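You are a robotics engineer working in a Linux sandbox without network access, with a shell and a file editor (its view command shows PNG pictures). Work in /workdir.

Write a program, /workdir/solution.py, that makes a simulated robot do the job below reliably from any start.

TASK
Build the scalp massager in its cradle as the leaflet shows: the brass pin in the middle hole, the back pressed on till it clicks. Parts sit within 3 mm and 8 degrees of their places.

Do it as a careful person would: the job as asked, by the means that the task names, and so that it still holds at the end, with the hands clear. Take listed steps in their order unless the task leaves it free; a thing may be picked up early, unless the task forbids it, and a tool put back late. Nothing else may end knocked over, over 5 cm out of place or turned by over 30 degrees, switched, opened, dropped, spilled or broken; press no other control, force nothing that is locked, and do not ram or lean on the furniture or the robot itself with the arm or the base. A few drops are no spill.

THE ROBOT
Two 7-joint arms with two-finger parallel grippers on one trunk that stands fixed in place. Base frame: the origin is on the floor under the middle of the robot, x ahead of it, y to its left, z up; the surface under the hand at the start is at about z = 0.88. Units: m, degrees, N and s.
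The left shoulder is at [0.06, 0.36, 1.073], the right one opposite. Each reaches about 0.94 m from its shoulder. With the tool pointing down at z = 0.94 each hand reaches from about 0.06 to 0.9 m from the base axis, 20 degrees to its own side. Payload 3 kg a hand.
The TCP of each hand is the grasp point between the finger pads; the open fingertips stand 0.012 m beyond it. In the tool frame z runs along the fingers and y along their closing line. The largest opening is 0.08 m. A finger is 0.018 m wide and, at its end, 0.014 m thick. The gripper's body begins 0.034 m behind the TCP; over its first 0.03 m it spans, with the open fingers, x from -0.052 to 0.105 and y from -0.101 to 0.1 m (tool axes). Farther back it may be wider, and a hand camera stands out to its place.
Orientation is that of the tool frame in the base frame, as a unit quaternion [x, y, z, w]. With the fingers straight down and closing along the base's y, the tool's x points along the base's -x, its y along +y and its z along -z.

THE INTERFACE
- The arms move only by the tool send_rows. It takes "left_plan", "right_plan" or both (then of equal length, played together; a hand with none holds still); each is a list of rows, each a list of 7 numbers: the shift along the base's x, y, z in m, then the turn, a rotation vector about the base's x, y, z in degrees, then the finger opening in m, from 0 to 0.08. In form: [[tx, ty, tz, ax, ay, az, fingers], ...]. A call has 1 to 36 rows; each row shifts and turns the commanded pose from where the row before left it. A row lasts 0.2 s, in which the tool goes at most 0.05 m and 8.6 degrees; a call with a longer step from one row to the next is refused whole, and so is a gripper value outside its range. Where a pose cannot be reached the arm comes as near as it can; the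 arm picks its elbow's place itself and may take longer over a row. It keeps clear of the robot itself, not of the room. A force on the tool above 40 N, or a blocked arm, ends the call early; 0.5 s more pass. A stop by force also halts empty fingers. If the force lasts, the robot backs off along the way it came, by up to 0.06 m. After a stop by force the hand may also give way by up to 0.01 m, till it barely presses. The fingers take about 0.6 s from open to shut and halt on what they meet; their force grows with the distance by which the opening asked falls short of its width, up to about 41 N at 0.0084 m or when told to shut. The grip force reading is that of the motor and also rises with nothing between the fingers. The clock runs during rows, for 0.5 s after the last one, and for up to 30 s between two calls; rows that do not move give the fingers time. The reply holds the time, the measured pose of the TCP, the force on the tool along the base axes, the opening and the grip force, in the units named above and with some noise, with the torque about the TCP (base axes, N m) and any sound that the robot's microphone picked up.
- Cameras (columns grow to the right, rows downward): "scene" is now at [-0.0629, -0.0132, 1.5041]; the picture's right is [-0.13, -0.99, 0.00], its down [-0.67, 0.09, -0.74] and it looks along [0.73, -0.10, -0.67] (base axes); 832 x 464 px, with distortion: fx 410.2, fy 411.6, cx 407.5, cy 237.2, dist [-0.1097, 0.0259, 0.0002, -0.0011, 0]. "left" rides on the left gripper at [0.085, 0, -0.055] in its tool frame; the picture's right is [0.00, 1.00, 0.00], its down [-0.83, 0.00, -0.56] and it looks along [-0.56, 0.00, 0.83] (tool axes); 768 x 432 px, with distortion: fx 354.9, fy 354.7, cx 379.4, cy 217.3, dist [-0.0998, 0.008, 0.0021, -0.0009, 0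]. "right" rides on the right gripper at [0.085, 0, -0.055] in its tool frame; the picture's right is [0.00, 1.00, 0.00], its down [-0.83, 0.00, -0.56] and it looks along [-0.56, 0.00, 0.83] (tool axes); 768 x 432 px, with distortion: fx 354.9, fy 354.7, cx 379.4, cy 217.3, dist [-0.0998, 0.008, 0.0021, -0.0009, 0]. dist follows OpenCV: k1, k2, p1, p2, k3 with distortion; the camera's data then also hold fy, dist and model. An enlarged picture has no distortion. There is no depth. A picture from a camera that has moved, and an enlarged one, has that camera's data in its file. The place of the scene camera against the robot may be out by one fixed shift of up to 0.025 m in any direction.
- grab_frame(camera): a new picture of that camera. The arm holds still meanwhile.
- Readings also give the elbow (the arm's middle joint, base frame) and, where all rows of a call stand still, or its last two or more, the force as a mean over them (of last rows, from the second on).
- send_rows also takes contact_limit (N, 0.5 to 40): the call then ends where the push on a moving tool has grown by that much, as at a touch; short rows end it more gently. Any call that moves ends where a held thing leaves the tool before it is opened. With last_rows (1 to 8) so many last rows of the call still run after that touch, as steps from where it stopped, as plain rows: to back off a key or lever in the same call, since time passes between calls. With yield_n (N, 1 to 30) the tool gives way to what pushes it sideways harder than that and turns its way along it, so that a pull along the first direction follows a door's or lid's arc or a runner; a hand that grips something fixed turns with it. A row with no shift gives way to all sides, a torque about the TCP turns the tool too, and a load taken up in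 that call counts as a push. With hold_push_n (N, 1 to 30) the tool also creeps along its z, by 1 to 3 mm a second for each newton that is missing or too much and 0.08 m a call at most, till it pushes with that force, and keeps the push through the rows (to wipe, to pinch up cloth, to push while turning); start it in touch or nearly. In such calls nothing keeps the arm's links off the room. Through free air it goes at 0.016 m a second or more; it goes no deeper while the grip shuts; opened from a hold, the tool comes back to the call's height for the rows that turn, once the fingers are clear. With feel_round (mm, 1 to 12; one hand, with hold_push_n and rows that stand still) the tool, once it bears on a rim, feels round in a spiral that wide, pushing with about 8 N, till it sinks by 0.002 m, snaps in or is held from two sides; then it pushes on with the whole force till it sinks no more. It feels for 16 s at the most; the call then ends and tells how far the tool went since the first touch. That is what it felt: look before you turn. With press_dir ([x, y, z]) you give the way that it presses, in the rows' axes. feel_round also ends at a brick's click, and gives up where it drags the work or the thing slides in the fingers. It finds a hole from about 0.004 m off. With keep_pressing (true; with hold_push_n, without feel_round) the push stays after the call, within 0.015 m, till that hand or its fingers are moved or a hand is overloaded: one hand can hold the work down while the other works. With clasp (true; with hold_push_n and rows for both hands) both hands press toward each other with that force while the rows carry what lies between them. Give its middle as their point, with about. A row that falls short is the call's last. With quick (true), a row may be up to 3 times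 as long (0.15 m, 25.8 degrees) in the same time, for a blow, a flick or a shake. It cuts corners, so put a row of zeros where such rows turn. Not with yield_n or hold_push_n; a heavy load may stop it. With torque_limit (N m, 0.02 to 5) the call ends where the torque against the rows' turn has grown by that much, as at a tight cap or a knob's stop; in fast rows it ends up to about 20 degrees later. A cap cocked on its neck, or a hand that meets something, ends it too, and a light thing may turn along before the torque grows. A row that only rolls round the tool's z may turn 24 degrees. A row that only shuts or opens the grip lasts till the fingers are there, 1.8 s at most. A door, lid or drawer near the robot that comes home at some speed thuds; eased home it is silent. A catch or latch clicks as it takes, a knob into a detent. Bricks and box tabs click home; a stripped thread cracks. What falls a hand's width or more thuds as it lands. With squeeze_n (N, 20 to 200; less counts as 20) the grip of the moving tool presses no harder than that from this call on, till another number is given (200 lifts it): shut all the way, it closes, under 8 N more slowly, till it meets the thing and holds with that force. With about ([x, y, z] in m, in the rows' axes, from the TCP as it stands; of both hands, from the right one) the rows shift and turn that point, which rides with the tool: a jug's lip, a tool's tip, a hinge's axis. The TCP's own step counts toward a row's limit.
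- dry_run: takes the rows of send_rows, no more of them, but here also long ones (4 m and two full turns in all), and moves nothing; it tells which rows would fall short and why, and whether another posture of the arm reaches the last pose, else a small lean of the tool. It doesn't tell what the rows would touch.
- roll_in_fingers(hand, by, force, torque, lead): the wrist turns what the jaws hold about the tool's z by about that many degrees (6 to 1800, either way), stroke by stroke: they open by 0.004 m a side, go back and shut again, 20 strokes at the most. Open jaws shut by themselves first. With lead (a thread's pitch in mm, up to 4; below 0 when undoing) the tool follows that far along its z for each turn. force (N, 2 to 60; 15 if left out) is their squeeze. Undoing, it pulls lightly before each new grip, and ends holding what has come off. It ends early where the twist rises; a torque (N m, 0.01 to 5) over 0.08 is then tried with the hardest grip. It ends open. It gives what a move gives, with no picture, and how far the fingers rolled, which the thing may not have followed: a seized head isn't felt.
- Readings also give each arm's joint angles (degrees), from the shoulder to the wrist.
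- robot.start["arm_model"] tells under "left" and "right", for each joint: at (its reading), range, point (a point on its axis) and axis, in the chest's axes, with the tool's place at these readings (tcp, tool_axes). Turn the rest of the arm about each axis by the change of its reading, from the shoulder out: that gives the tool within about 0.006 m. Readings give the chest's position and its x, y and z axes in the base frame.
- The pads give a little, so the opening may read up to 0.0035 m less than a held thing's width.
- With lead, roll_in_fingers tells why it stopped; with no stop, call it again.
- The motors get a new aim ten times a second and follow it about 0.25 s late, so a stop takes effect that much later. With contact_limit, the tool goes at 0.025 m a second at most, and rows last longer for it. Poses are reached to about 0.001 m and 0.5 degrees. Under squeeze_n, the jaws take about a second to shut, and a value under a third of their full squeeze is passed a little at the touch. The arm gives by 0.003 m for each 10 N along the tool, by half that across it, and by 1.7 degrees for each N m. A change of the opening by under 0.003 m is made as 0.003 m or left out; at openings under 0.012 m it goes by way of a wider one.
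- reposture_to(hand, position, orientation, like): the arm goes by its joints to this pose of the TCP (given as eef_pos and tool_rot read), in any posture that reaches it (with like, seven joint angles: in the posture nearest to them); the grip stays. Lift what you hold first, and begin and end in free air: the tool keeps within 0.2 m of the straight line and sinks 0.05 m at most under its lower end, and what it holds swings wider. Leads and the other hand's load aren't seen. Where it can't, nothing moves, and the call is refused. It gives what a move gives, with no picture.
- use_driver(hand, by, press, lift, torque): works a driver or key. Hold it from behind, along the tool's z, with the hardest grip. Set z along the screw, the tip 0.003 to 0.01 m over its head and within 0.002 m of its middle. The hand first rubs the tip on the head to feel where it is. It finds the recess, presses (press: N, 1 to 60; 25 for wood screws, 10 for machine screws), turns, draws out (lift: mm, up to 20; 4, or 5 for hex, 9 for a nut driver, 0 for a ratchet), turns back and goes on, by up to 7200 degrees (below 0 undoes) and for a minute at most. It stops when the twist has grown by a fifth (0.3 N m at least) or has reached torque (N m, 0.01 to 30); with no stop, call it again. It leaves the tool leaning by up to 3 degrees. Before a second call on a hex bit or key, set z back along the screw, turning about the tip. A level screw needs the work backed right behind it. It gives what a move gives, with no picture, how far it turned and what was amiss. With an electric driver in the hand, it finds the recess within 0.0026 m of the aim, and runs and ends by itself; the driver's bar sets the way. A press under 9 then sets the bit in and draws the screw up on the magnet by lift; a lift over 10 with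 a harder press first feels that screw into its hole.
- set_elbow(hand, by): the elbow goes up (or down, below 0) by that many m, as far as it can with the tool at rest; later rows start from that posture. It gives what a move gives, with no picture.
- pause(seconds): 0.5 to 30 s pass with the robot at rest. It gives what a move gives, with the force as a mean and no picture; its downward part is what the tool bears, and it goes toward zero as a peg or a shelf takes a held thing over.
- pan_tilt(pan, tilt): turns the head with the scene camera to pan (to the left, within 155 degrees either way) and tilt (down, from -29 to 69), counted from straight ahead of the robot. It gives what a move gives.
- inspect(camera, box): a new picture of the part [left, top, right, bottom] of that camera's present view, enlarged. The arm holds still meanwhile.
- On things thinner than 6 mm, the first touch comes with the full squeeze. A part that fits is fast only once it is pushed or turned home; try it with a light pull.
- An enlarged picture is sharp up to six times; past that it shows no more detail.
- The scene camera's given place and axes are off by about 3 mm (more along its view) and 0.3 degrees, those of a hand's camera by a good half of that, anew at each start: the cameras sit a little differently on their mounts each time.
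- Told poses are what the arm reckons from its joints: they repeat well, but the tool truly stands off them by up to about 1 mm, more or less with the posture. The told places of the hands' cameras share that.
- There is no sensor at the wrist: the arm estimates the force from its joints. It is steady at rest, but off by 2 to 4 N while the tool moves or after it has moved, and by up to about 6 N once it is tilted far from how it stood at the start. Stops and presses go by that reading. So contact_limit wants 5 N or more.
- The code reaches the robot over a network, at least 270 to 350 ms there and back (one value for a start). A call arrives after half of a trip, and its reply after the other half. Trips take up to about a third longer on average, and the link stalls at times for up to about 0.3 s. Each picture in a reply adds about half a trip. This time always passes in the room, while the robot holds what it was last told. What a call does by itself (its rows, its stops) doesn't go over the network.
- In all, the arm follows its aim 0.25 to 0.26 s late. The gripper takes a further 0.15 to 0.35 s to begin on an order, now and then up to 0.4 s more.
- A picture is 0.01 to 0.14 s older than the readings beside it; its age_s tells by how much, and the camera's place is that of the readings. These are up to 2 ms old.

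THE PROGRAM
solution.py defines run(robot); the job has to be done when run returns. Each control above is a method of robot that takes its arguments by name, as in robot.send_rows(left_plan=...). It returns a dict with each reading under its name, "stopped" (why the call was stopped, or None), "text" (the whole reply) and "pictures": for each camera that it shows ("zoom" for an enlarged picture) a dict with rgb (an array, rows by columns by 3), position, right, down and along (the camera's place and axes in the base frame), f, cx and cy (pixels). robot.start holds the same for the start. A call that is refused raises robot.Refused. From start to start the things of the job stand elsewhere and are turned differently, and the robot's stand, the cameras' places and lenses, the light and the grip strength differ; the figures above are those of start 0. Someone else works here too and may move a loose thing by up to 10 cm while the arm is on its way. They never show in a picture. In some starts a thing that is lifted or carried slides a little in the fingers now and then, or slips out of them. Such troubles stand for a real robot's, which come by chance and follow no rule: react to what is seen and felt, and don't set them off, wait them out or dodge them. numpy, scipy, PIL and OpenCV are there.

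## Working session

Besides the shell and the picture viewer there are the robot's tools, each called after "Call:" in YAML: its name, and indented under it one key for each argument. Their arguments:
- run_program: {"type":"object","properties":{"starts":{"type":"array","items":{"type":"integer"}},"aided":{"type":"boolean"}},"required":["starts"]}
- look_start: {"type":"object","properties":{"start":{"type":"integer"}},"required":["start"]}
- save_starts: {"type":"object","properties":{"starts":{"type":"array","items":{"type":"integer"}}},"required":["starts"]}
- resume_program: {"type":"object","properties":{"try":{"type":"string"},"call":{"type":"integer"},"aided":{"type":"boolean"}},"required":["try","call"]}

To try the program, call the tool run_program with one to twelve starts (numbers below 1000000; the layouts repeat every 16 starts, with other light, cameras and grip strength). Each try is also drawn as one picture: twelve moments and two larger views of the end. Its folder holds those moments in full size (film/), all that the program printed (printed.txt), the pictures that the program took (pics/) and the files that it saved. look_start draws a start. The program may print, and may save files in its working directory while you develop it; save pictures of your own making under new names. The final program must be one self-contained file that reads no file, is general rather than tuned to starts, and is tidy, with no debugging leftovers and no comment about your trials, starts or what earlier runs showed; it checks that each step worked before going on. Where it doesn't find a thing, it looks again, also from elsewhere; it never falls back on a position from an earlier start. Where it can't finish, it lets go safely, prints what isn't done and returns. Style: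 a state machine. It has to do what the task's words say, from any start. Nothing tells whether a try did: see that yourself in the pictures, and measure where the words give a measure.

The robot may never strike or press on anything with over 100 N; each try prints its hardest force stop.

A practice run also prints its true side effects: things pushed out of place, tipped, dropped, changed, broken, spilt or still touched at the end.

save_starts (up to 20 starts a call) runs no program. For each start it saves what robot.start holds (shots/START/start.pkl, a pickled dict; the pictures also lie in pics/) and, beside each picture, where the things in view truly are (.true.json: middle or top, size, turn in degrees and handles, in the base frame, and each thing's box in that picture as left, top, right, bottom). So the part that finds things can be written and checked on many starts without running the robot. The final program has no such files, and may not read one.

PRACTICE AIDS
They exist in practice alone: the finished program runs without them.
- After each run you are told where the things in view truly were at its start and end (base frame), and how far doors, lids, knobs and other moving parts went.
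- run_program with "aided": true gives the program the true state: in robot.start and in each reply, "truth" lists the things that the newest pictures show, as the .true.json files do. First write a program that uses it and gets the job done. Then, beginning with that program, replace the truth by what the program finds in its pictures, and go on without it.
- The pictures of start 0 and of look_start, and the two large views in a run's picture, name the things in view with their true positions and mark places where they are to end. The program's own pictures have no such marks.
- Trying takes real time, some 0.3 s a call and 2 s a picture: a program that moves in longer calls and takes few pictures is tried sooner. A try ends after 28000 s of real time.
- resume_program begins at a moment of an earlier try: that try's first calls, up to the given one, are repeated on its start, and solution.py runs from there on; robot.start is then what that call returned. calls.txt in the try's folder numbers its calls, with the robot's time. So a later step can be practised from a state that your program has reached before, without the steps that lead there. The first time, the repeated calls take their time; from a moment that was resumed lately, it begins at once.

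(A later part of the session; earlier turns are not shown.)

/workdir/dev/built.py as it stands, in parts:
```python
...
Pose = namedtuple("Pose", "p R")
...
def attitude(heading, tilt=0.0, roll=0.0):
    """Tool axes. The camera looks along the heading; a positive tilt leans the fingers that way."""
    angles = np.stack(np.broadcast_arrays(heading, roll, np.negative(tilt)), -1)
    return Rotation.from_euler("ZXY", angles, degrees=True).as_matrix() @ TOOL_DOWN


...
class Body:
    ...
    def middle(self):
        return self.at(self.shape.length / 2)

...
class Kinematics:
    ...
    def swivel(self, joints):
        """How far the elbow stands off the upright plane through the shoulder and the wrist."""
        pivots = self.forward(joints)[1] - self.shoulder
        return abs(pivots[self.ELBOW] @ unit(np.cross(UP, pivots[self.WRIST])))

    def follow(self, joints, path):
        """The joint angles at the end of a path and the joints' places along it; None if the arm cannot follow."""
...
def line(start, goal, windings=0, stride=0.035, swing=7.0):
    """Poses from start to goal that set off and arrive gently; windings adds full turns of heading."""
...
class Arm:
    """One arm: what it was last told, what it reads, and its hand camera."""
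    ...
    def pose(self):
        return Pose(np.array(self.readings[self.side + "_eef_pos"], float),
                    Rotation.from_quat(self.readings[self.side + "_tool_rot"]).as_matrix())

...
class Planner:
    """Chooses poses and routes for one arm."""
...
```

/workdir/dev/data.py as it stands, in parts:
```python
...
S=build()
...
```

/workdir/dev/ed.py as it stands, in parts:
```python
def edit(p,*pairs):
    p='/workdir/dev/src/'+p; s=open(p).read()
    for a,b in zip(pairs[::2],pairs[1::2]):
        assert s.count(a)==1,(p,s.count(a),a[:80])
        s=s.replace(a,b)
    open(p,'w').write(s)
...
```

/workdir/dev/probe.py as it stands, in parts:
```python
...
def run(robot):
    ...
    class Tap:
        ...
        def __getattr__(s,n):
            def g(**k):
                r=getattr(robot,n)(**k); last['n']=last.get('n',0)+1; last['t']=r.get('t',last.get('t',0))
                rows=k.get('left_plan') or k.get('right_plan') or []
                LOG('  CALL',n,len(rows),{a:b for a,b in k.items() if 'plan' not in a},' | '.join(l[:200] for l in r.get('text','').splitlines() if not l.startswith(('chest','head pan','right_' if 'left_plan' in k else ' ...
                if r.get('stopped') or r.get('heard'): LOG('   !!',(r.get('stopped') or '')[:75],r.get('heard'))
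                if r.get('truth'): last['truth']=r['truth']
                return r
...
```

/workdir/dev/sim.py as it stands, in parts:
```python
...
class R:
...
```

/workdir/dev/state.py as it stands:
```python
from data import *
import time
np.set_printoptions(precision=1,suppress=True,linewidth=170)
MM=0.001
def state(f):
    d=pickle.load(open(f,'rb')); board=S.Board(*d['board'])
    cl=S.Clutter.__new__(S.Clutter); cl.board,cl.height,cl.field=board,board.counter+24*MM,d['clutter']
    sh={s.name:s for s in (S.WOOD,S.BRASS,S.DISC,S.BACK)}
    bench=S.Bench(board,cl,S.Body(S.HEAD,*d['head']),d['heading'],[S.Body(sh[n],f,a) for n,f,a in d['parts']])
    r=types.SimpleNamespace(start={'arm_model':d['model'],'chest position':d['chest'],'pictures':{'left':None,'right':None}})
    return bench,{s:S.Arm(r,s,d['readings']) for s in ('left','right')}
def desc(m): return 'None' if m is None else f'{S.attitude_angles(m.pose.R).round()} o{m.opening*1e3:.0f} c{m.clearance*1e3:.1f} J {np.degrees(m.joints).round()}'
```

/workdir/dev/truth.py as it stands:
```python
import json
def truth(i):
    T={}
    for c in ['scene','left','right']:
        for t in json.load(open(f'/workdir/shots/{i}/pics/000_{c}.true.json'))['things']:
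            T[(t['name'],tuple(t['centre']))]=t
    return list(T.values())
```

```bash
cd /workdir/dev && sed -i "s/'left_' if 'right_plan' in k else ('left','right')\[0\]/'left_' if 'right_plan' in k or k.get('hand')=='right' else 'right_'/" probe.py && cat > /tmp/a.py <<'EOF'
import sys; sys.path.insert(0,'/workdir/dev')
from state import *
from sim import R
for k in range(16):
    r=R(k); out=f'{k}'
    for s in ('left','right'):
        a=S.Arm(r,s,dict(r.start)); P=S.Planner(a,None)
        rest=S.Pose(a.kinematics.shoulder+[0.30,0,0.13],S.attitude(0))
        f=a.kinematics.follow(a.joints,S.line(a.pose,rest))
        out+=f' | {a.pose.p*100} sw{a.kinematics.swivel(a.joints)*1e3:.0f} '+('None' if f is None else f'elbow y {np.abs(f[1][:,3,1]).max():.3f} J {np.degrees(f[0]).round()}')
    print(out.replace('. ',' '))
print(np.degrees(a.kinematics.limits).T, a.kinematics.pivots*1e3)
b,arms=state(sorted(glob.glob('/workdir/runs/015_start8/state*.pkl'))[-1]); a=arms['left']
pin=min(b.parts,key=lambda p:np.linalg.norm(p.middle[:2]-[0.775,0.16])); b.parts.remove(pin)
import re
l=[l for l in open('/workdir/runs/015_start8/detail.txt') if ' 82   CALL' in l][0]; print(l[:400])
EOF
python3 /tmp/a.py; grep -E "^[0-9.]+ (74|75) " ../runs/015_start8/detail.txt | cut -c1-420 | tail -5
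```

```text
0 | [ 54.3  26.6 122.1] sw6 elbow y 0.371 J [  3 -47  -2 140  -1  87   2.] | [ 61.9 -18.8 118.4] sw2 elbow y 0.386 J [  6 -47  -4 140  -3  87   4.]
1 | [ 50.9  33.6 125.8] sw2 elbow y 0.365 J [  1 -47  -1 140  -1  87   1.] | [ 67.5 -15  116.7] sw4 elbow y 0.391 J [  8 -47  -5 140  -4  87   4.]
2 | [ 52.9  27  118.7] sw7 elbow y 0.372 J [  3 -47  -2 140  -1  87   2.] | [ 52.6 -15.2 117.2] sw4 elbow y 0.406 J [ 11 -48  -8 140  -6  87   7.]
3 | [ 47.6  21.2 123.7] sw17 elbow y 0.382 J [  6 -47  -4 140  -3  87   3.] | [ 59  -15  124.5] sw1 elbow y 0.398 J [  9 -48  -6 140  -5  87   5.]
4 | [ 59.7  26.8 122.3] sw1 elbow y 0.366 J [  2 -47  -1 140  -1  87   1.] | [ 58.4 -23.3 120 ] sw2 elbow y 0.375 J [  4 -47  -3 140  -2  87   2.]
5 | [ 54.6  21.5 118 ] sw5 elbow y 0.383 J [  6 -47  -4 140  -3  87   3.] | [ 64.1 -23.3 124.8] sw2 elbow y 0.375 J [  4 -47  -2 140  -2  87   2.]
6 | [ 48.7  26.5 121.6] sw15 elbow y 0.368 J [  2 -47  -1 140  -1  87   1.] | [ 46.1 -15.1 124.8] sw18 elbow y 0.400 J [ 10 -48  -7 140  -5  87   6.]
7 | [ 54.5  31.5 127.2] sw3 elbow y 0.364 J [  1 -47  -1 140  -0  87   1.] | [ 65.6 -23.7 119.9] sw3 elbow y 0.372 J [  3 -47  -2 140  -1  87   2.]
8 | [ 53.6  23.6 123.9] sw8 elbow y 0.371 J [  3 -47  -2 140  -1  87   2.] | [ 53.9 -13.2 121.3] sw2 elbow y 0.410 J [ 12 -48  -8 140  -6  87   7.]
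9 | [ 42.5  23.5 122.4] sw32 elbow y 0.375 J [  4 -47  -3 140  -2  87   2.] | [ 46.2 -14.6 125.8] sw18 elbow y 0.401 J [ 10 -48  -7 140  -5  87   6.]
10 | [ 40.3  33.2 121.6] sw14 elbow y 0.360 J [ -0 -47   0 140   0  87   0.] | [ 55.5  -7.4 126 ] sw1 elbow y 0.421 J [ 15 -48 -10 140  -7  88   9.]
11 | [ 57.3  24.1 116.7] sw4 elbow y 0.371 J [  3 -47  -2 140  -1  87   2.] | [ 49  -19.6 117.2] sw17 elbow y 0.382 J [  5 -47  -4 140  -3  87   3.]
12 | [ 41.7  31.6 117.8] sw13 elbow y 0.366 J [  2 -47  -1 140  -1  87   1.] | [ 58.5 -17.6 126.9] sw0 elbow y 0.393 J [  8 -48  -5 140  -4  87   5.]
13 | [ 51.6  28.1 117.5] sw10 elbow y 0.366 J [  1 -47  -1 140  -1  87   1.] | [ 50.5 -22.6 117.8] sw15 elbow y 0.371 J [  3 -47  -2 140  -1  87   2.]
14 | [ 50.6  26.5 126 ] sw9 elbow y 0.373 J [  3 -47  -2 140  -2  87   2.] | [ 46.9 -12.3 127.3] sw13 elbow y 0.408 J [ 12 -48  -8 140  -6  87   7.]
15 | [ 52.1  34  122.8] sw1 elbow y 0.364 J [  1 -47  -1 140  -0  87   1.] | [ 67.3 -15.9 118.9] sw4 elbow y 0.387 J [  7 -47  -4 140  -3  87   4.]
[[-164.  -99. -164.    6. -164.  -33. -209.]
 [ 164.   99.  164.  174.  164.  179.  119.]] [[  60.1 -360.  1072.9]
 [  60.1 -360.  1072.9]
 [ 145.6 -338.6 1376.4]
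 [ 220.5 -312.5 1353.4]
 [ 590.4 -187.5 1395.4]
 [ 590.4 -187.5 1395.4]
 [ 673.6 -158.9 1288.4]]
216.2 82   CALL send_rows 36 {'contact_limit': 6.0} t: 216.2 | left_eef_pos: [0.7742, 0.1591, 0.9355] | left_tool_rot: [0.814, -0.581, -0.001, -0.004] | left_ft_force: [0.6, 0.6, 0.7] | left_wrist_torque: [-0.11, 0.14, 0.05] | left_grip_width: 0.013 | left_finger_force: 32.9 | left_joint angles: [32.2, 45.4, -23.5, 74.3, 17.9, 63.8, 116.2] | left_elbow: [0.3131, 0.239, 1.2411] | left joints allow 
188.2 74   CALL send_rows 36 {} t: 188.2 | left_eef_pos: [0.7427, 0.1113, 0.9973] | left_tool_rot: [-0.007, 0.999, 0.001, -0.038] | left_ft_force: [1.2, 1.3, -0.1] | left_wrist_torque: [-0.1, 0.09, 0.08] | left_grip_width: 0.0252 | left_finger_force: 0.1 | left_joint angles: [41.4, 44.0, -33.2, 69.8, 24.1, 77.0, 9.4] | left_elbow: [0.2919, 0.2161, 1.2519] | left joints allow a turn about the tool's z of: [230.0, -120
193.5 75   CALL send_rows 22 {} t: 193.5 | left_eef_pos: [0.7731, 0.1627, 0.982] | left_tool_rot: [0.814, -0.581, 0.001, -0.001] | left_ft_force: [0.8, 0.9, 0.1] | left_wrist_torque: [-0.01, 0.19, 0.16] | left_grip_width: 0.0252 | left_finger_force: 0.0 | left_joint angles: [47.2, 51.0, -50.0, 71.4, 38.2, 74.1, 107.2] | left_elbow: [0.2961, 0.1992, 1.231] | left joints allow a turn about the tool's z of: [340.0, -10.
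193.5 75       rest [-0.2  2.7  1.9] [-0.3 -0.   0.1]
```

```bash
cd /workdir && ls && ls dev dev/src runs | head -100 && wc -l dev/src/*.py && cat dev/mk.sh && cat dev/src/00_head.py dev/src/10_shapes.py
```

```text
dev
pics
runs
shots
solution.py
start0
dev:
a.png
b.png
brief.sh
built.py
cam.py
collect.py
data.py
ed.py
elbow.py
layouts.png
lib0.py
m0.png
m1.png
m2.png
m3.png
mk.sh
mont.py
pic.py
plotlay.py
probe.py
replay.py
sim.py
src
state.py
t1.py
t10.py
t2.py
t3.py
t4.py
t5.py
t6.py
t7.py
t8.py
t9.py
t_ik.py
t_prof.py
truth.py

dev/src:
00_head.py
10_shapes.py
20_hand.py
30_view.py
40_find.py
50_plan.py
60_job.py

runs:
002_start7
004_start7
005_start7
006_start12
007_start12
008_start12
009_start12
010_start1
010_start4
011_start0
011_start2
011_start3
011_start5
011_start6
011_start7
011_start8
011_start9
012_start12
013_start0
013_start1
013_start2
013_start3
014_start1
015_start4
015_start5
015_start6
015_start7
015_start8
015_start9
   95 dev/src/00_head.py
  209 dev/src/10_shapes.py
  240 dev/src/20_hand.py
  177 dev/src/30_view.py
  322 dev/src/40_find.py
  258 dev/src/50_plan.py
  415 dev/src/60_job.py
 1716 total
#!/bin/bash
cd /workdir && cat dev/src/*.py dev/probe.py > solution.py && python3 -c "import solution" && python3 -m pyflakes solution.py 2>/dev/null | head
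"""Builds the scalp massager in its cradle: brass pin, six wooden pins, pressure disc, back.

The parts are found with the hand cameras, by colour first and then by fitting their known shapes
to the edges in the pictures. Every grasp is chosen by checking a model of the hand against the
things around the part. A state machine (class Job) takes the leaflet's steps in their order and
looks at the result of each one before it goes on.
"""
import functools
import heapq
import itertools
from collections import namedtuple

import cv2
import numpy as np
from scipy import ndimage
from scipy.spatial import cKDTree
from scipy.spatial.transform import Rotation

MM = 0.001
UP = np.array([0.0, 0.0, 1.0])
TOOL_DOWN = np.diag([-1.0, 1.0, -1.0])
COUNTER_HEIGHT = 0.88

Pose = namedtuple("Pose", "p R")


def LOG(*words, level=1):
    print(*words)


class Setback(Exception):
    """A step did not go as planned; the job looks around and carries on from what it sees."""


# ---------------------------------------------------------------------------------- geometry

def unit(v):
    return v / np.linalg.norm(v, axis=-1, keepdims=True)


def spin(vector):
    return Rotation.from_rotvec(vector).as_matrix()


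def spin_of(matrix):
    return Rotation.from_matrix(matrix).as_rotvec()


def yaw(degrees):
    return spin(np.multiply.outer(np.radians(degrees), UP))


def attitude(heading, tilt=0.0, roll=0.0):
    """Tool axes. The camera looks along the heading; a positive tilt leans the fingers that way."""
    angles = np.stack(np.broadcast_arrays(heading, roll, np.negative(tilt)), -1)
    return Rotation.from_euler("ZXY", angles, degrees=True).as_matrix() @ TOOL_DOWN


def attitude_angles(R):
    heading, roll, pitch = Rotation.from_matrix(R @ TOOL_DOWN).as_euler("ZXY", degrees=True)
    return np.array([heading, -pitch, roll])


def turn_onto(a, b):
    """The shortest rotation that takes the direction a to the direction b."""
    normal = np.cross(a, b)
    sine = np.linalg.norm(normal)
    if sine < 1e-9:
        normal, sine = unit(np.cross(a, [0.6, 0.8, 0.0])), 1.0
        return spin(normal * (np.pi if a @ b < 0 else 0.0))
    return spin(normal / sine * np.arctan2(sine, a @ b))


def angle_between(a, b):
    return np.degrees(np.arccos(np.clip(a @ b, -1.0, 1.0)))


def direction(heading, elevation=0.0):
    h, e = np.broadcast_arrays(np.radians(heading), np.radians(elevation))
    return np.stack([np.cos(h) * np.cos(e), np.sin(h) * np.cos(e), np.sin(e)], -1)


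def heading_of(v):
    return np.degrees(np.arctan2(v[1], v[0]))


def combinations(*values):
    """One array per argument; together they hold every combination of the values."""
    return [grid.ravel() for grid in np.meshgrid(*values, indexing="ij")]


def raised(pose, height):
    return Pose(pose.p + height * UP, pose.R)


# ---------------------------------------------------------------------------------- the parts

class Shape:
    """A turned part. The outline runs from the foot to the top, as (radius, height) in mm."""
    CELL = 0.2 * MM
    BORDER = 12 * MM

    def __init__(self, name, outline, creases=()):
        self.name = name
        self.outline = np.array(outline, float) * MM
        self.creases = set(creases)
        self.radius, self.length = self.outline.max(0)
        step = unit(np.diff(self.outline, axis=0))
        self.normals = np.column_stack([step[:, 1], -step[:, 0]])
        self.field = self._distance_field()

    def _distance_field(self):
        size = np.ceil((self.outline.max(0) + [self.BORDER, 2 * self.BORDER]) / self.CELL).astype(int)
        spots = np.moveaxis(np.indices(size), 0, -1) * self.CELL - [0, self.BORDER]
        nearest = np.full(size, np.inf)
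        inside = np.zeros(size, bool)
        for a, b in zip(self.outline, self.outline[1:]):
            share = np.clip((spots - a) @ (b - a) / ((b - a) @ (b - a)), 0, 1)
            nearest = np.minimum(nearest, np.linalg.norm(spots - a - share[..., None] * (b - a), axis=-1))
            if a[1] != b[1]:
                crossing = a[0] + (spots[..., 1] - a[1]) * (b[0] - a[0]) / (b[1] - a[1])
                inside ^= ((a[1] > spots[..., 1]) != (b[1] > spots[..., 1])) & (spots[..., 0] < crossing)
        return np.where(inside, -nearest, nearest).astype(np.float32)

    def distance(self, radius, height):
        row = np.minimum(radius / self.CELL + 0.5, self.field.shape[0] - 1).astype(int)
        column = np.clip((height + self.BORDER) / self.CELL + 0.5, 0, self.field.shape[1] - 1).astype(int)
        return self.field[row, column]


def pin_shape(name, length):
    neck = length - 10
    return Shape(name, [(0, 0), (2.1, 0.6), (3.6, 4), (4.5, neck - 11), (4.5, neck), (7, neck),
                        (7, length - 1), (6, length), (0, length)], creases=(5, 6))


WOOD = pin_shape("wooden pin", 44)
BRASS = pin_shape("brass pin", 38)
DISC = Shape("pressure disc", [(0, 0), (34, 0), (35, 1), (35, 5), (5.8, 5), (5.8, 18), (5, 19), (0, 19)], creases=(3, 5))
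BACK = Shape("back", [(0, 0), (34, 0), (36, 3), (36, 8), (40, 8), (40, 11), (30, 17.5), (12.3, 21), (12.3, 31),
                      (16.6, 37), (18, 48), (13, 53.4), (0, 54)], creases=(5,))
HEAD = Shape("head", [(0, 0), (40, 0), (40, 31), (37, 31), (36, 8), (0, 8)], creases=(2, 3))
CRADLE = Shape("cradle", [(36, 0), (49, 0), (49, 41), (42, 41), (36, 36), (36, 0)], creases=(2, 3))
STAND = Shape("stand", [(5, 0), (14, 0), (14, 21), (5, 21), (5, 0)], creases=(2, 3))
PINS = (BRASS, WOOD)

BOARD_HALF = np.array([150, 210]) * MM
BOARD_THICKNESS = 12 * MM
STAND_PLACES = np.array([(-90, 110), (-30, 110), (30, 110), (-90, 165), (-30, 165), (30, 165), (90, 165)]) * MM
HEAD_LIFT = 32 * MM
HEAD_FLOOR = 8 * MM
HOLE_CIRCLE = 24 * MM
PIN_HEAD = 10 * MM
PIN_SLOPE = 7.0
DISC_PLATE = 5 * MM


class Body:
    """A turned part at a place: its foot and the direction from there to its top."""

    def __init__(self, shape, foot, axis=UP):
        self.shape = shape
        self.foot = np.array(foot, float)
        self.axis = unit(np.array(axis, float))

    def at(self, height):
        return self.foot + np.multiply.outer(height, self.axis)

    @property
    def middle(self):
        return self.at(self.shape.length / 2)

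    @property
    def top(self):
        return self.at(self.shape.length)

    def moved(self, shift, turn=np.eye(3)):
        """The body turned about its middle and shifted."""
        axis = turn @ self.axis
        return Body(self.shape, self.middle + shift - axis * self.shape.length / 2, axis)

    def into(self, pose):
        return Body(self.shape, (self.foot - pose.p) @ pose.R, self.axis @ pose.R)

    def out_of(self, pose):
        return Body(self.shape, pose.p + pose.R @ self.foot, pose.R @ self.axis)

    def bounds(self):
        spread = self.shape.radius * np.sqrt(np.maximum(1 - self.axis ** 2, 0))
        return np.minimum(self.foot, self.top) - spread, np.maximum(self.foot, self.top) + spread

    def distance(self, points):
        offset = points - self.foot
        height = offset @ self.axis
        radius = np.sqrt(np.maximum(np.einsum("...i,...i", offset, offset) - height ** 2, 0))
        return self.shape.distance(radius, height)

    def skin(self, spacing=2 * MM):
        """Points on the surface."""
        outline = self.shape.outline
        rings = np.vstack([np.linspace(a, b, int(np.linalg.norm(b - a) / spacing) + 2)
                           for a, b in zip(outline, outline[1:])])
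        around = direction(np.arange(0, 360, 22.5)) @ turn_onto(UP, self.axis).T
        return (self.at(rings[:, 1])[:, None] + rings[:, :1, None] * around).reshape(-1, 3)

    def edges(self, eye):
        """Points and tangents of the outline and the creases that face an eye."""
        shape = self.shape
        eye_height = (eye - self.foot) @ self.axis
        sideways = eye - self.at(eye_height)
        eye_radius = np.linalg.norm(sideways)
        toward = sideways / eye_radius
        across = np.cross(self.axis, toward)
        points, tangents = [], []
        for i, ((r, h), (r2, h2), (nr, nh)) in enumerate(zip(shape.outline, shape.outline[1:], shape.normals)):
            cosine = (r + nh / nr * (h - eye_height)) / eye_radius if nr > 1e-6 else 2.0
            if abs(cosine) < 1:
                count = max(1, int(np.hypot(r2 - r, h2 - h) / (1.5 * MM)))
                share = (np.arange(count)[:, None] + 0.5) / count
                for side in (1, -1):
                    out = cosine * toward + side * np.sqrt(1 - cosine ** 2) * across
                    run = (r2 - r) * out + (h2 - h) * self.axis
                    points.append(self.at(h) + r * out + share * run)
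                    tangents.append(np.tile(unit(run), (count, 1)))
            mr, mh = shape.normals[i - 1]
            if i == 0 or mr * nh - mh * nr < 0:
                continue
            angle = np.linspace(0, 2 * np.pi, int(np.clip(4000 * r, 16, 90)), endpoint=False)
            facing = sum(a * (eye_radius * np.cos(angle) - r) + b * (eye_height - h) > 0
                         for a, b in ((mr, mh), (nr, nh)))
            angle = angle[(facing == 1) | ((facing == 2) & (i in shape.creases))]
            out = np.outer(np.cos(angle), toward) + np.outer(np.sin(angle), across)
            points.append(self.at(h) + r * out)
            tangents.append(np.cross(self.axis, out))
        return np.vstack(points), np.vstack(tangents)


class Board:
    """The parts board: the middle of its top face and its heading."""

    def __init__(self, middle, heading):
        self.middle = np.array(middle, float)
        self.heading = heading
        self.R = yaw(heading)
        self.cradle = Body(CRADLE, self.middle)
        self.stands = [Body(STAND, self.place(*spot)) for spot in STAND_PLACES]
        self.landmarks = [self, self.cradle, *self.stands]
        self.height = self.middle[2]
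        self.counter = self.height - BOARD_THICKNESS

    def place(self, x, y, z=0.0):
        return self.middle + np.stack(np.broadcast_arrays(x, y, z), -1) @ self.R.T

    def local(self, points):
        return (points - self.middle) @ self.R

    def outside(self, points):
        """How far points lie beyond the board's rim, seen from above."""
        return (np.abs(self.local(points)[..., :2]) - BOARD_HALF).max(-1)

    def ground(self, points):
        return np.where(self.outside(points) < 0, self.height, self.counter)

    def lay(self, part):
        """A part as it comes to rest on the board."""
        axis = direction(heading_of(part.axis), PIN_SLOPE) if part.shape in PINS else UP
        part = part.moved(0.0, turn_onto(part.axis, axis))
        return part.moved((self.height - part.skin()[:, 2].min()) * UP)

    def bounds(self):
        spread = np.append(np.abs(self.R[:2, :2]) @ BOARD_HALF, 0)
        return self.middle - spread - BOARD_THICKNESS * UP, self.middle + spread

    def distance(self, points):
        return np.maximum(self.outside(points), points[..., 2] - self.height)

    def edges(self, eye):
        """Points and tangents of the rim, except where the eye also sees the board's side."""
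        corners = self.place(*(BOARD_HALF * [(1, 1), (-1, 1), (-1, -1), (1, -1), (1, 1)]).T)
        points, tangents = [np.zeros((0, 3))], [np.zeros((0, 3))]
        for a, b in zip(corners, corners[1:]):
            if not 0 < np.cross(unit(b - a), UP) @ unit(eye - (a + b) / 2) < 0.3:
                points.append(np.linspace(a, b, 40)[1:-1])
                tangents.append(np.tile(unit(b - a), (38, 1)))
        return np.vstack(points), np.vstack(tangents)


def distance_to(things, points, limit=Shape.BORDER):
    """The distance from each point to the nearest of the things, up to a limit."""
    flat = points.reshape(-1, 3)
    result = np.full(len(flat), limit)
    low, high = flat.min(0, initial=np.inf), flat.max(0, initial=-np.inf)
    columns = np.ascontiguousarray(flat.T)
    for thing in things:
        first, last = thing.bounds()
        first, last = first - limit, last + limit
        if (first > high).any() or (last < low).any():
            continue
        near = np.flatnonzero((columns[2] < last[2]) & (columns[1] > first[1]) & (columns[1] < last[1])
                              & (columns[0] > first[0]) & (columns[0] < last[0]))
        result[near] = np.minimum(result[near], thing.distance(flat[near]))
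    return result.reshape(points.shape[:-1])
```

```bash
cd /workdir && cat dev/src/20_hand.py dev/src/30_view.py
```

```text
# ---------------------------------------------------------------------------------- the hand

CAMERA_PLACE = np.array([0.085, 0.0, -0.055])
CAMERA_LOOK = unit(np.array([-0.5625, 0.0, 0.8268]))
CAMERA_AXES = np.array([[0.0, 1.0, 0.0], np.cross(CAMERA_LOOK, [0.0, 1.0, 0.0]), CAMERA_LOOK])
PAD_HALF_WIDTH = 9 * MM
PAD_END = 12 * MM


def block(first, second):
    """The eight corners of a tapered block between two rectangles (x0, x1, y0, y1, z), in mm."""
    return np.array([[[(x, y, z) for y in (y0, y1)] for x in (x0, x1)]
                     for x0, x1, y0, y1, z in (first, second)], float) * MM


def block_skin(corners, spacing):
    spans = [np.linalg.norm(np.diff(corners, axis=k), axis=-1).max() for k in range(3)]
    shares = combinations(*(np.linspace(0, 1, int(span / spacing) + 2) for span in spans))
    shares = np.array(shares)[:, np.isin(shares, (0.0, 1.0)).any(0)]
    return np.einsum("in,jn,kn,ijkl->nl", *(np.stack([1 - s, s]) for s in shares), corners)


FINGER_BLOCKS = [block((-9, 9, 0, 14, 12), (-9, 9, 0, 14, -5)),
                 block((-9, 9, 6, 14.5, -5), (-10, 10, 16, 25.5, -23)),
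                 block((-10, 10, 10, 25.5, -23), (-10.5, 10.5, 10, 25.5, -35))]
PALM_BLOCKS = [block((-16, 16, -96, 96, -34), (-18.5, 18.5, -105, 105, -48)),
               block((-18.5, 18.5, -105, 105, -48), (-26, 26, -105, 105, -100)),
               block((-52, -20, -16, 16, -43), (-52, -20, -16, 16, -81)),
               block((89, 93, -13, 13, -46), (72, 109, -13, 13, -64)),
               block((72, 109, -13, 13, -64), (80, 96, -13, 13, -83)),
               block((74, 80, -6, 6, -64), (22, 36, -6, 6, -93)),
               block((-45, 45, -45, 45, -100), (-60, 60, -60, 60, -150))]


class HandPoints:
    """Points on the hand, for checking it against the things around."""

    def __init__(self, finger_spacings, palm_spacings):
        finger = np.vstack([block_skin(b, s * MM) for b, s in zip(FINGER_BLOCKS, finger_spacings)])
        palm = np.vstack([block_skin(b, s * MM) for b, s in zip(PALM_BLOCKS, palm_spacings)])
        self.points = np.vstack([finger, finger * [1, -1, 1], palm])
        self.side = np.repeat([0.5, -0.5, 0.0], [len(finger), len(finger), len(palm)])

    def placed(self, p, R, opening):
        """The points in the room; the arguments may hold many poses."""
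        points = self.points @ np.swapaxes(R, -1, -2) + p[..., None, :]
        return points + np.multiply.outer(opening, self.side)[..., None] * R[..., None, :, 1]


FINE_HAND = HandPoints((2.2, 3, 4), (4, 14, 5, 5, 8, 8, 30))
ROUGH_HAND = HandPoints((7.5, 15, 30), (15, 300, 20, 30, 60, 60, 300))


class Kinematics:
    """The arm's joints, and the posture that it takes when it follows a path of the tool."""
    ELBOW, WRIST = 3, 5

    def __init__(self, model, chest):
        self.rest = np.radians(model["at"])
        self.limits = np.radians(model["range"])
        self.pivots = np.array(model["point"]) + chest
        self.axes = unit(np.array(model["axis"], float))
        self.tool = Pose(np.array(model["tcp"]) + chest, Rotation.from_matrix(np.transpose(model["tool_axes"])).as_matrix())
        self.shoulder = self.pivots[0]
        to_tool = (self.tool.p - self.pivots[self.WRIST]) @ self.tool.R
        self.tool_length, self.tool_offset = to_tool[2], np.hypot(*to_tool[:2])
        self.length = sum(np.linalg.norm(self.pivots[self.ELBOW] - self.pivots[k]) for k in (0, self.WRIST))

    def forward(self, joints):
        R, shift = np.eye(3), np.zeros(3)
        pivots, axes = np.empty((7, 3)), np.empty((7, 3))
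        for i, turn in enumerate(spin(self.axes * (joints - self.rest)[:, None])):
            pivots[i], axes[i] = R @ self.pivots[i] + shift, R @ self.axes[i]
            R = R @ turn
            shift = pivots[i] - R @ self.pivots[i]
        return Pose(R @ self.tool.p + shift, R @ self.tool.R), pivots, axes

    def spare_reach(self, p, R):
        """How much farther the wrist could be from the shoulder; the arguments may hold many poses."""
        offset = p - self.tool_length * R[..., 2] - self.shoulder
        along = (offset * R[..., 2]).sum(-1)
        across = np.sqrt(np.maximum((offset ** 2).sum(-1) - along ** 2, 0))
        return self.length - np.hypot(along, across - self.tool_offset)

    def swivel(self, joints):
        """How far the elbow stands off the upright plane through the shoulder and the wrist."""
        pivots = self.forward(joints)[1] - self.shoulder
        return abs(pivots[self.ELBOW] @ unit(np.cross(UP, pivots[self.WRIST])))

    def follow(self, joints, path):
        """The joint angles at the end of a path and the joints' places along it; None if the arm cannot follow."""
        places = []
        for goal in path:
            before = joints
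            for _ in range(6):
                tool, pivots, axes = self.forward(joints)
                error = np.append(goal.p - tool.p, spin_of(goal.R @ tool.R.T))
                if np.abs(error).max() < 1.5 * MM:
                    break
                J = np.vstack([np.cross(axes, tool.p - pivots).T, axes.T])
                joints = joints + J.T @ np.linalg.solve(J @ J.T + 1e-5 * np.eye(6), error)
            else:
                return None
            spare = np.minimum(joints - self.limits[:, 0], self.limits[:, 1] - joints).min()
            if spare < np.radians(4) or np.abs(joints - before).max() > np.radians(28):
                return None
            places.append(pivots)
        return joints, np.array(places)


def line(start, goal, windings=0, stride=0.035, swing=7.0):
    """Poses from start to goal that set off and arrive gently; windings adds full turns of heading."""
    first, last = attitude_angles(start.R), attitude_angles(goal.R)
    change = last - first
    change[0] = (change[0] + 180) % 360 - 180 + 360 * windings
    turning = np.hypot(abs(change[0]) + 0.5 * abs(change[2]), abs(change[1]) + 0.5 * abs(change[2]))
    steps = max(np.linalg.norm(goal.p - start.p) / stride, turning / swing)
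    if steps < 0.1:
        return [goal]
    count = int(steps) + 3
    speeds = np.minimum(np.minimum(np.arange(count) + 1, count - np.arange(count)), 3.0)
    speeds = np.append(speeds, 1.0) if count < 4 else np.insert(speeds, count // 2, 3.0)
    shares = np.cumsum(speeds) / speeds.sum()
    turns = attitude(*(first + np.outer(shares, change)).T)
    return [Pose(start.p + s * (goal.p - start.p), R) for s, R in zip(shares, turns)]


def in_short_steps(start, path):
    """The path with poses put in where a step would be too long for a row."""
    poses = []
    for before, after in zip([start, *path], path):
        shift, turn = after.p - before.p, spin_of(after.R @ before.R.T)
        count = int(max(np.linalg.norm(shift) / 0.048, np.degrees(np.linalg.norm(turn)) / 8.3)) + 1
        poses += [Pose(before.p + shift * k / count, spin(turn * k / count) @ before.R) for k in range(1, count + 1)]
    return poses


class Arm:
    """One arm: what it was last told, what it reads, and its hand camera."""
    ROWS_PER_CALL = 36

    def __init__(self, robot, side, readings):
        self.robot, self.side, self.readings = robot, side, readings
        self.kinematics = Kinematics(robot.start["arm_model"][side], robot.start["chest position"])
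        self.lens = robot.start["pictures"][side]
        self.camera_error = np.zeros((2, 3))
        self.board_colour = np.zeros(3, np.float32)
        self.aim = self.pose
        self.opening = min(self.width, 0.08)
        self.heard = ""

    @property
    def pose(self):
        return Pose(np.array(self.readings[self.side + "_eef_pos"], float),
                    Rotation.from_quat(self.readings[self.side + "_tool_rot"]).as_matrix())

    @property
    def joints(self):
        return np.radians(self.readings[self.side + "_joint angles"])

    @property
    def width(self):
        return self.readings[self.side + "_grip_width"]

    @property
    def force(self):
        return np.array(self.readings[self.side + "_ft_force"], float)

    def send(self, path, **options):
        """Runs along a path. Returns why the arm was stopped, or None."""
        path = in_short_steps(self.aim, path)
        for first in range(0, len(path), self.ROWS_PER_CALL):
            rows = []
            for pose in path[first:first + self.ROWS_PER_CALL]:
                turn = np.degrees(spin_of(pose.R @ self.aim.R.T))
                rows.append([float(v) for v in (*(pose.p - self.aim.p), *turn, self.opening)])
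                self.aim = pose
            reply = self.robot.send_rows(**{self.side + "_plan": rows}, **options)
            self.readings.update(reply)
            self.heard += str(reply.get("heard") or "")
            if reply["stopped"]:
                self.aim = self.pose
                return reply["stopped"]
        return None

    def go(self, path):
        """Runs along a path through free air and comes to rest; later steps count from where it rests."""
        stop = self.send([*path, path[-1]])
        if stop:
            raise Setback(f"the {self.side} arm was stopped on its way ({stop})")
        LOG('      rest', np.round((self.pose.p - self.aim.p) / MM, 1), np.round(np.degrees(spin_of(self.pose.R @ self.aim.R.T)), 1), level=2)
        self.aim = self.pose

    def creep(self, goal, stride, limit):
        """Goes straight up or down to a goal and stops at a touch. Returns how much of the way is left."""
        height = self.aim.p[2] - goal.p[2]
        path = [raised(goal, rest) for rest in np.linspace(height, 0.0, int(abs(height) / stride) + 2)]
        return abs(self.pose.p[2] - goal.p[2]) if self.send([*path, goal], contact_limit=limit) else 0.0

    def lower(self, goal, careful):
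        """Goes down to a goal; before the careful last stretch it makes up for how far it has strayed."""
        left = self.creep(raised(goal, careful), 4 * MM, limit=7.0)
        if left > 0:
            return left + careful
        self.aim = self.pose
        return self.creep(goal, 1.5 * MM, limit=6.0)

    def lift(self, goal):
        return self.creep(goal, 4 * MM, limit=15.0)

    def raise_elbow(self):
        """Brings an elbow that has wandered sideways back to the top."""
        if self.kinematics.swivel(self.joints) > 45 * MM:
            self.readings.update(self.robot.set_elbow(hand=self.side, by=0.3))
            self.aim = self.pose

    def holds(self, held):
        low, high = grip_widths(held)
        return low < self.width < high

    def set_fingers(self, opening, **options):
        self.opening = float(np.clip(opening, 0.0, 0.08))
        self.send([self.aim], **options)

    def picture(self, points=None):
        """A picture of the hand camera; with points, enlarged so that it just holds them."""
        if points is None:
            return View(self.robot.grab_frame(camera=self.side)["pictures"][self.side], self)
        right, down, along = CAMERA_AXES @ self.pose.R.T
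        whole = View(dict(self.lens, position=self.pose.p + self.pose.R @ CAMERA_PLACE,
                          right=right, down=down, along=along), self)
        pixels = whole.project(points)
        size = np.array(whole.size, float)
        low, high = np.clip(pixels.min(0), 0, size), np.clip(pixels.max(0), 0, size)
        half = size / 2 * np.clip(((high - low) / size).max(), 0.18, 1.0)
        middle = np.clip((low + high) / 2, half, size - half)
        box = [int(v) for v in (*(middle - half), *(middle + half))]
        return View(self.robot.inspect(camera=self.side, box=box)["pictures"]["zoom"], self)




# ---------------------------------------------------------------------------------- pictures

def sample(image, pixels, method=cv2.INTER_LINEAR):
    """The image's values at an array of (column, row); zero outside of it."""
    flat = pixels.reshape(-1, 2)
    padded = np.zeros((len(flat) // 1024 + 1, 1024, 2), np.float32)
    padded.reshape(-1, 2)[:len(flat)] = flat
    values = cv2.remap(image, padded, None, method).reshape(-1, *image.shape[2:])
    return values[:len(flat)].reshape(*pixels.shape[:-1], *image.shape[2:])


def ramp(values, none, full):
    return np.clip((values - none) / (full - none), 0, 1)


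class View:
    """A picture with its camera. The camera's place and axes can be corrected after the fact."""

    def __init__(self, picture, arm=None):
        self.rgb = np.asarray(picture["rgb"])
        self.size = self.rgb.shape[1::-1]
        self.focal = np.array([picture["f"], picture.get("fy") or picture["f"]])
        self.centre = np.array([picture["cx"], picture["cy"]])
        self.distortion = picture["dist"][:4] if picture.get("dist") is not None else np.zeros(4)
        self.eye = np.array(picture["position"], float)
        self.axes = Rotation.from_matrix([picture["right"], picture["down"], picture["along"]]).as_matrix()
        self.free = np.zeros(self.rgb.shape[:2], np.uint8)
        self.free[3:-3, 3:-3] = 1
        self.arm = arm
        if arm is not None:
            self.tool = arm.pose
            self.correct(*arm.camera_error @ self.tool.R.T)
            self._mask_fingers(arm.width)
        red, green, blue = np.moveaxis(np.log(cv2.GaussianBlur(self.rgb.astype(np.float32), (0, 0), 0.8) + 8), -1, 0)
        self.colours = np.dstack([red - blue, green - (red + blue) / 2, (red + green + blue) / 3])
        self.tones = self.rgb.astype(np.float32) @ np.float32([[0.33, 0.9, -0.6], [0.33, 0, 1.2], [0.33, -0.9, -0.6]]) / 255

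    def correct(self, shift, turn):
        self.eye = self.eye + shift
        self.axes = self.axes @ spin(turn).T

    def into_tool(self):
        """From now on the view works in the tool's frame."""
        self.eye, self.axes = (self.eye - self.tool.p) @ self.tool.R, self.axes @ self.tool.R

    def _mask_fingers(self, width):
        for corners, side in itertools.product(FINGER_BLOCKS, (1, -1)):
            grown = corners + 1.5 * MM * np.sign(corners - corners.mean((0, 1, 2)))
            points = (block_skin(grown, 6 * MM) + [0, width / 2, 0]) * [1, side, 1]
            hull = cv2.convexHull(self.project(self.tool.p + points @ self.tool.R.T).astype(np.int32))
            cv2.fillConvexPoly(self.free, hull, 0)

    def project(self, points):
        right, down, along = np.moveaxis((points - self.eye) @ self.axes.T, -1, 0)
        along = np.maximum(along, np.hypot(right, down) / 1.7 + 1e-6)
        x, y = right / along, down / along
        k1, k2, p1, p2 = self.distortion
        r2 = x * x + y * y
        scale = 1 + k1 * r2 + k2 * r2 * r2
        bent = np.stack([x * scale + 2 * p1 * x * y + p2 * (r2 + 2 * x * x),
                         y * scale + 2 * p2 * x * y + p1 * (r2 + 2 * y * y)], -1)
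        return bent * self.focal + self.centre

    def read(self, image, points):
        return sample(image, self.project(points))

    def shows(self, points, things=()):
        """Which points lie in the picture, hidden neither by the fingers nor by the things."""
        shown = sample(self.free, self.project(points), cv2.INTER_NEAREST) > 0
        if len(things) and shown.any():
            starts = points[shown][:, None]
            rays = starts + np.geomspace(1.0, 100.0, 36)[:, None] * MM * unit(self.eye - starts)
            shown[shown] = distance_to(things, rays, 0.0).min(1) > -0.25 * MM
        return shown

    def cover(self, body, margin=1):
        """A mask of the pixels within the body's hull."""
        mask = np.zeros_like(self.free)
        hull = cv2.convexHull(np.rint(self.project(body.skin(10 * MM))).astype(np.int32))
        return cv2.dilate(cv2.fillConvexPoly(mask, hull, 1), np.ones((2 * margin + 1,) * 2))

    @functools.lru_cache(maxsize=48)
    def likeness(self, shape):
        """For each pixel, from 0 to 1, how well its colour suits a part; colours count from the board's."""
        warm, green, _ = np.moveaxis(self.colours - self.arm.board_colour, -1, 0)
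        if shape is WOOD:
            glare = ramp(self.rgb[..., 0].astype(np.float32), 240, 252)
            return (ramp(warm, 0.15, 0.25) * ramp(warm, 0.7, 0.55)
                    * ramp(green, 0.0, 0.025) * ramp(green - 0.05 * glare, 0.12, 0.08))
        if shape is BRASS:
            return ramp(warm, 0.3, 0.5) * ramp(green - 0.1 * warm, 0.02, 0.05)
        if shape is DISC:
            return ramp(green - 0.5 * np.abs(warm), 0.1, 0.3)
        return ramp(warm, 0.25, 0.45) * ramp(green - 0.12 * warm, -0.02, -0.05)

    def match(self, points, tangents, reach, image):
        """Looks for the image's edges beside a model's edge points.

        Gives each point's miss in m, the direction in the room along which it counts, and a weight.
        """
        pixels = self.project(points)
        along = unit(self.project(points + 0.1 * MM * tangents) - pixels + 1e-9)
        normal = along[:, ::-1] * [1, -1]
        slopes = np.stack([((self.project(points + 0.1 * MM * e) - pixels) * normal).sum(1) for e in np.eye(3)], 1)
        scale = np.linalg.norm(slopes, axis=1) / (0.1 * MM)
        step = max(reach * np.median(scale), 2.0) / 8
        offsets = np.arange(-9, 10) * step
        spots = pixels[:, None] + offsets[:, None] * normal[:, None]
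        change = sum(sample(image, spots + max(step, 0.8) * (shift * along + normal)[:, None])
                     - sample(image, spots + max(step, 0.8) * (shift * along - normal)[:, None]) for shift in (-1, 0, 1))
        strength = np.linalg.norm(np.atleast_3d(change), axis=-1) / 3
        before, here, after = strength[:, :-2], strength[:, 1:-1], strength[:, 2:]
        merit = here * (here >= np.maximum(before, after)) * np.exp(-(offsets[1:-1] / offsets[-1]) ** 2)
        best = np.arange(len(points)), merit.argmax(1)
        between = (before - after)[best] / np.minimum(2 * (before + after - 2 * here)[best], -1e-9)
        miss = (offsets[1:-1][best[1]] + step * np.clip(between, -0.5, 0.5)) / scale
        return miss, unit(slopes), ramp(merit[best], 0.02, 0.1)


class Outline:
    """The edges of some bodies as far as a view shows them."""

    def __init__(self, view, bodies, others=()):
        points, tangents = (np.vstack(part) for part in zip(*(body.edges(view.eye) for body in bodies)))
        shown = view.shows(points, [*bodies, *others])
        self.view, self.points, self.tangents = view, points[shown], tangents[shown]
        distance = np.linalg.norm(self.points - view.eye, axis=1)
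        self.blur = np.hypot(0.2 * MM, 0.4 * distance / view.focal[0])

    def equations(self, pivot, reach, image):
        """Weighted rows and misses for a shift and a turn about the pivot."""
        if not len(self.points):
            return np.zeros((0, 6)), np.zeros(0)
        miss, slopes, weight = self.view.match(self.points, self.tangents, reach, image)
        weight = np.sqrt(weight) / (1 + (miss / np.maximum(reach / 2.5, 1.5 * self.blur)) ** 2) / (3 * self.blur)
        return np.hstack([slopes, np.cross(self.points - pivot, slopes)]) * weight[:, None], miss * weight

    def hits(self):
        """For each point, from 0 to 1, whether the picture has an edge right there."""
        if not len(self.points):
            return np.zeros(0)
        miss, _, weight = self.view.match(self.points, self.tangents, 1.5 * MM, self.view.tones)
        return np.sqrt(weight) * ramp(np.abs(miss) / self.blur, 3.0, 1.5)


def settle(equations, offset, spread):
    """The step that best meets the equations, held back by how far it is from the first guess."""
    rows, misses = (np.concatenate(part) for part in zip(*equations))
    return np.linalg.solve(rows.T @ rows + np.diag(spread ** -2.0), rows.T @ misses - offset / spread ** 2)


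def leeway(shift, degrees):
    return np.concatenate([np.broadcast_to(shift, 3), np.radians(np.broadcast_to(degrees, 3))])


def fit(body, views, others, reaches, spread, by_colour=False):
    """Moves a body till its edges lie on those in the views."""
    images = [view.likeness(body.shape) if by_colour else view.tones for view in views]
    offset = np.zeros(6)
    for reach in reaches:
        step = settle([Outline(view, [body], others).equations(body.middle, reach * MM, image)
                       for view, image in zip(views, images)], offset, spread)
        body, offset = body.moved(step[:3], spin(step[3:])), offset + step
    return body


def register(view, landmarks, others, reaches, spread):
    """Corrects a view's camera till the landmarks lie on its edges. Returns the whole correction."""
    offset = np.zeros(6)
    for reach in reaches:
        rows, misses = Outline(view, landmarks, others).equations(view.eye, reach * MM, view.tones)
        step = settle([(-rows, misses)], offset, spread)
        view.correct(step[:3], step[3:])
        offset += step
    return offset
```

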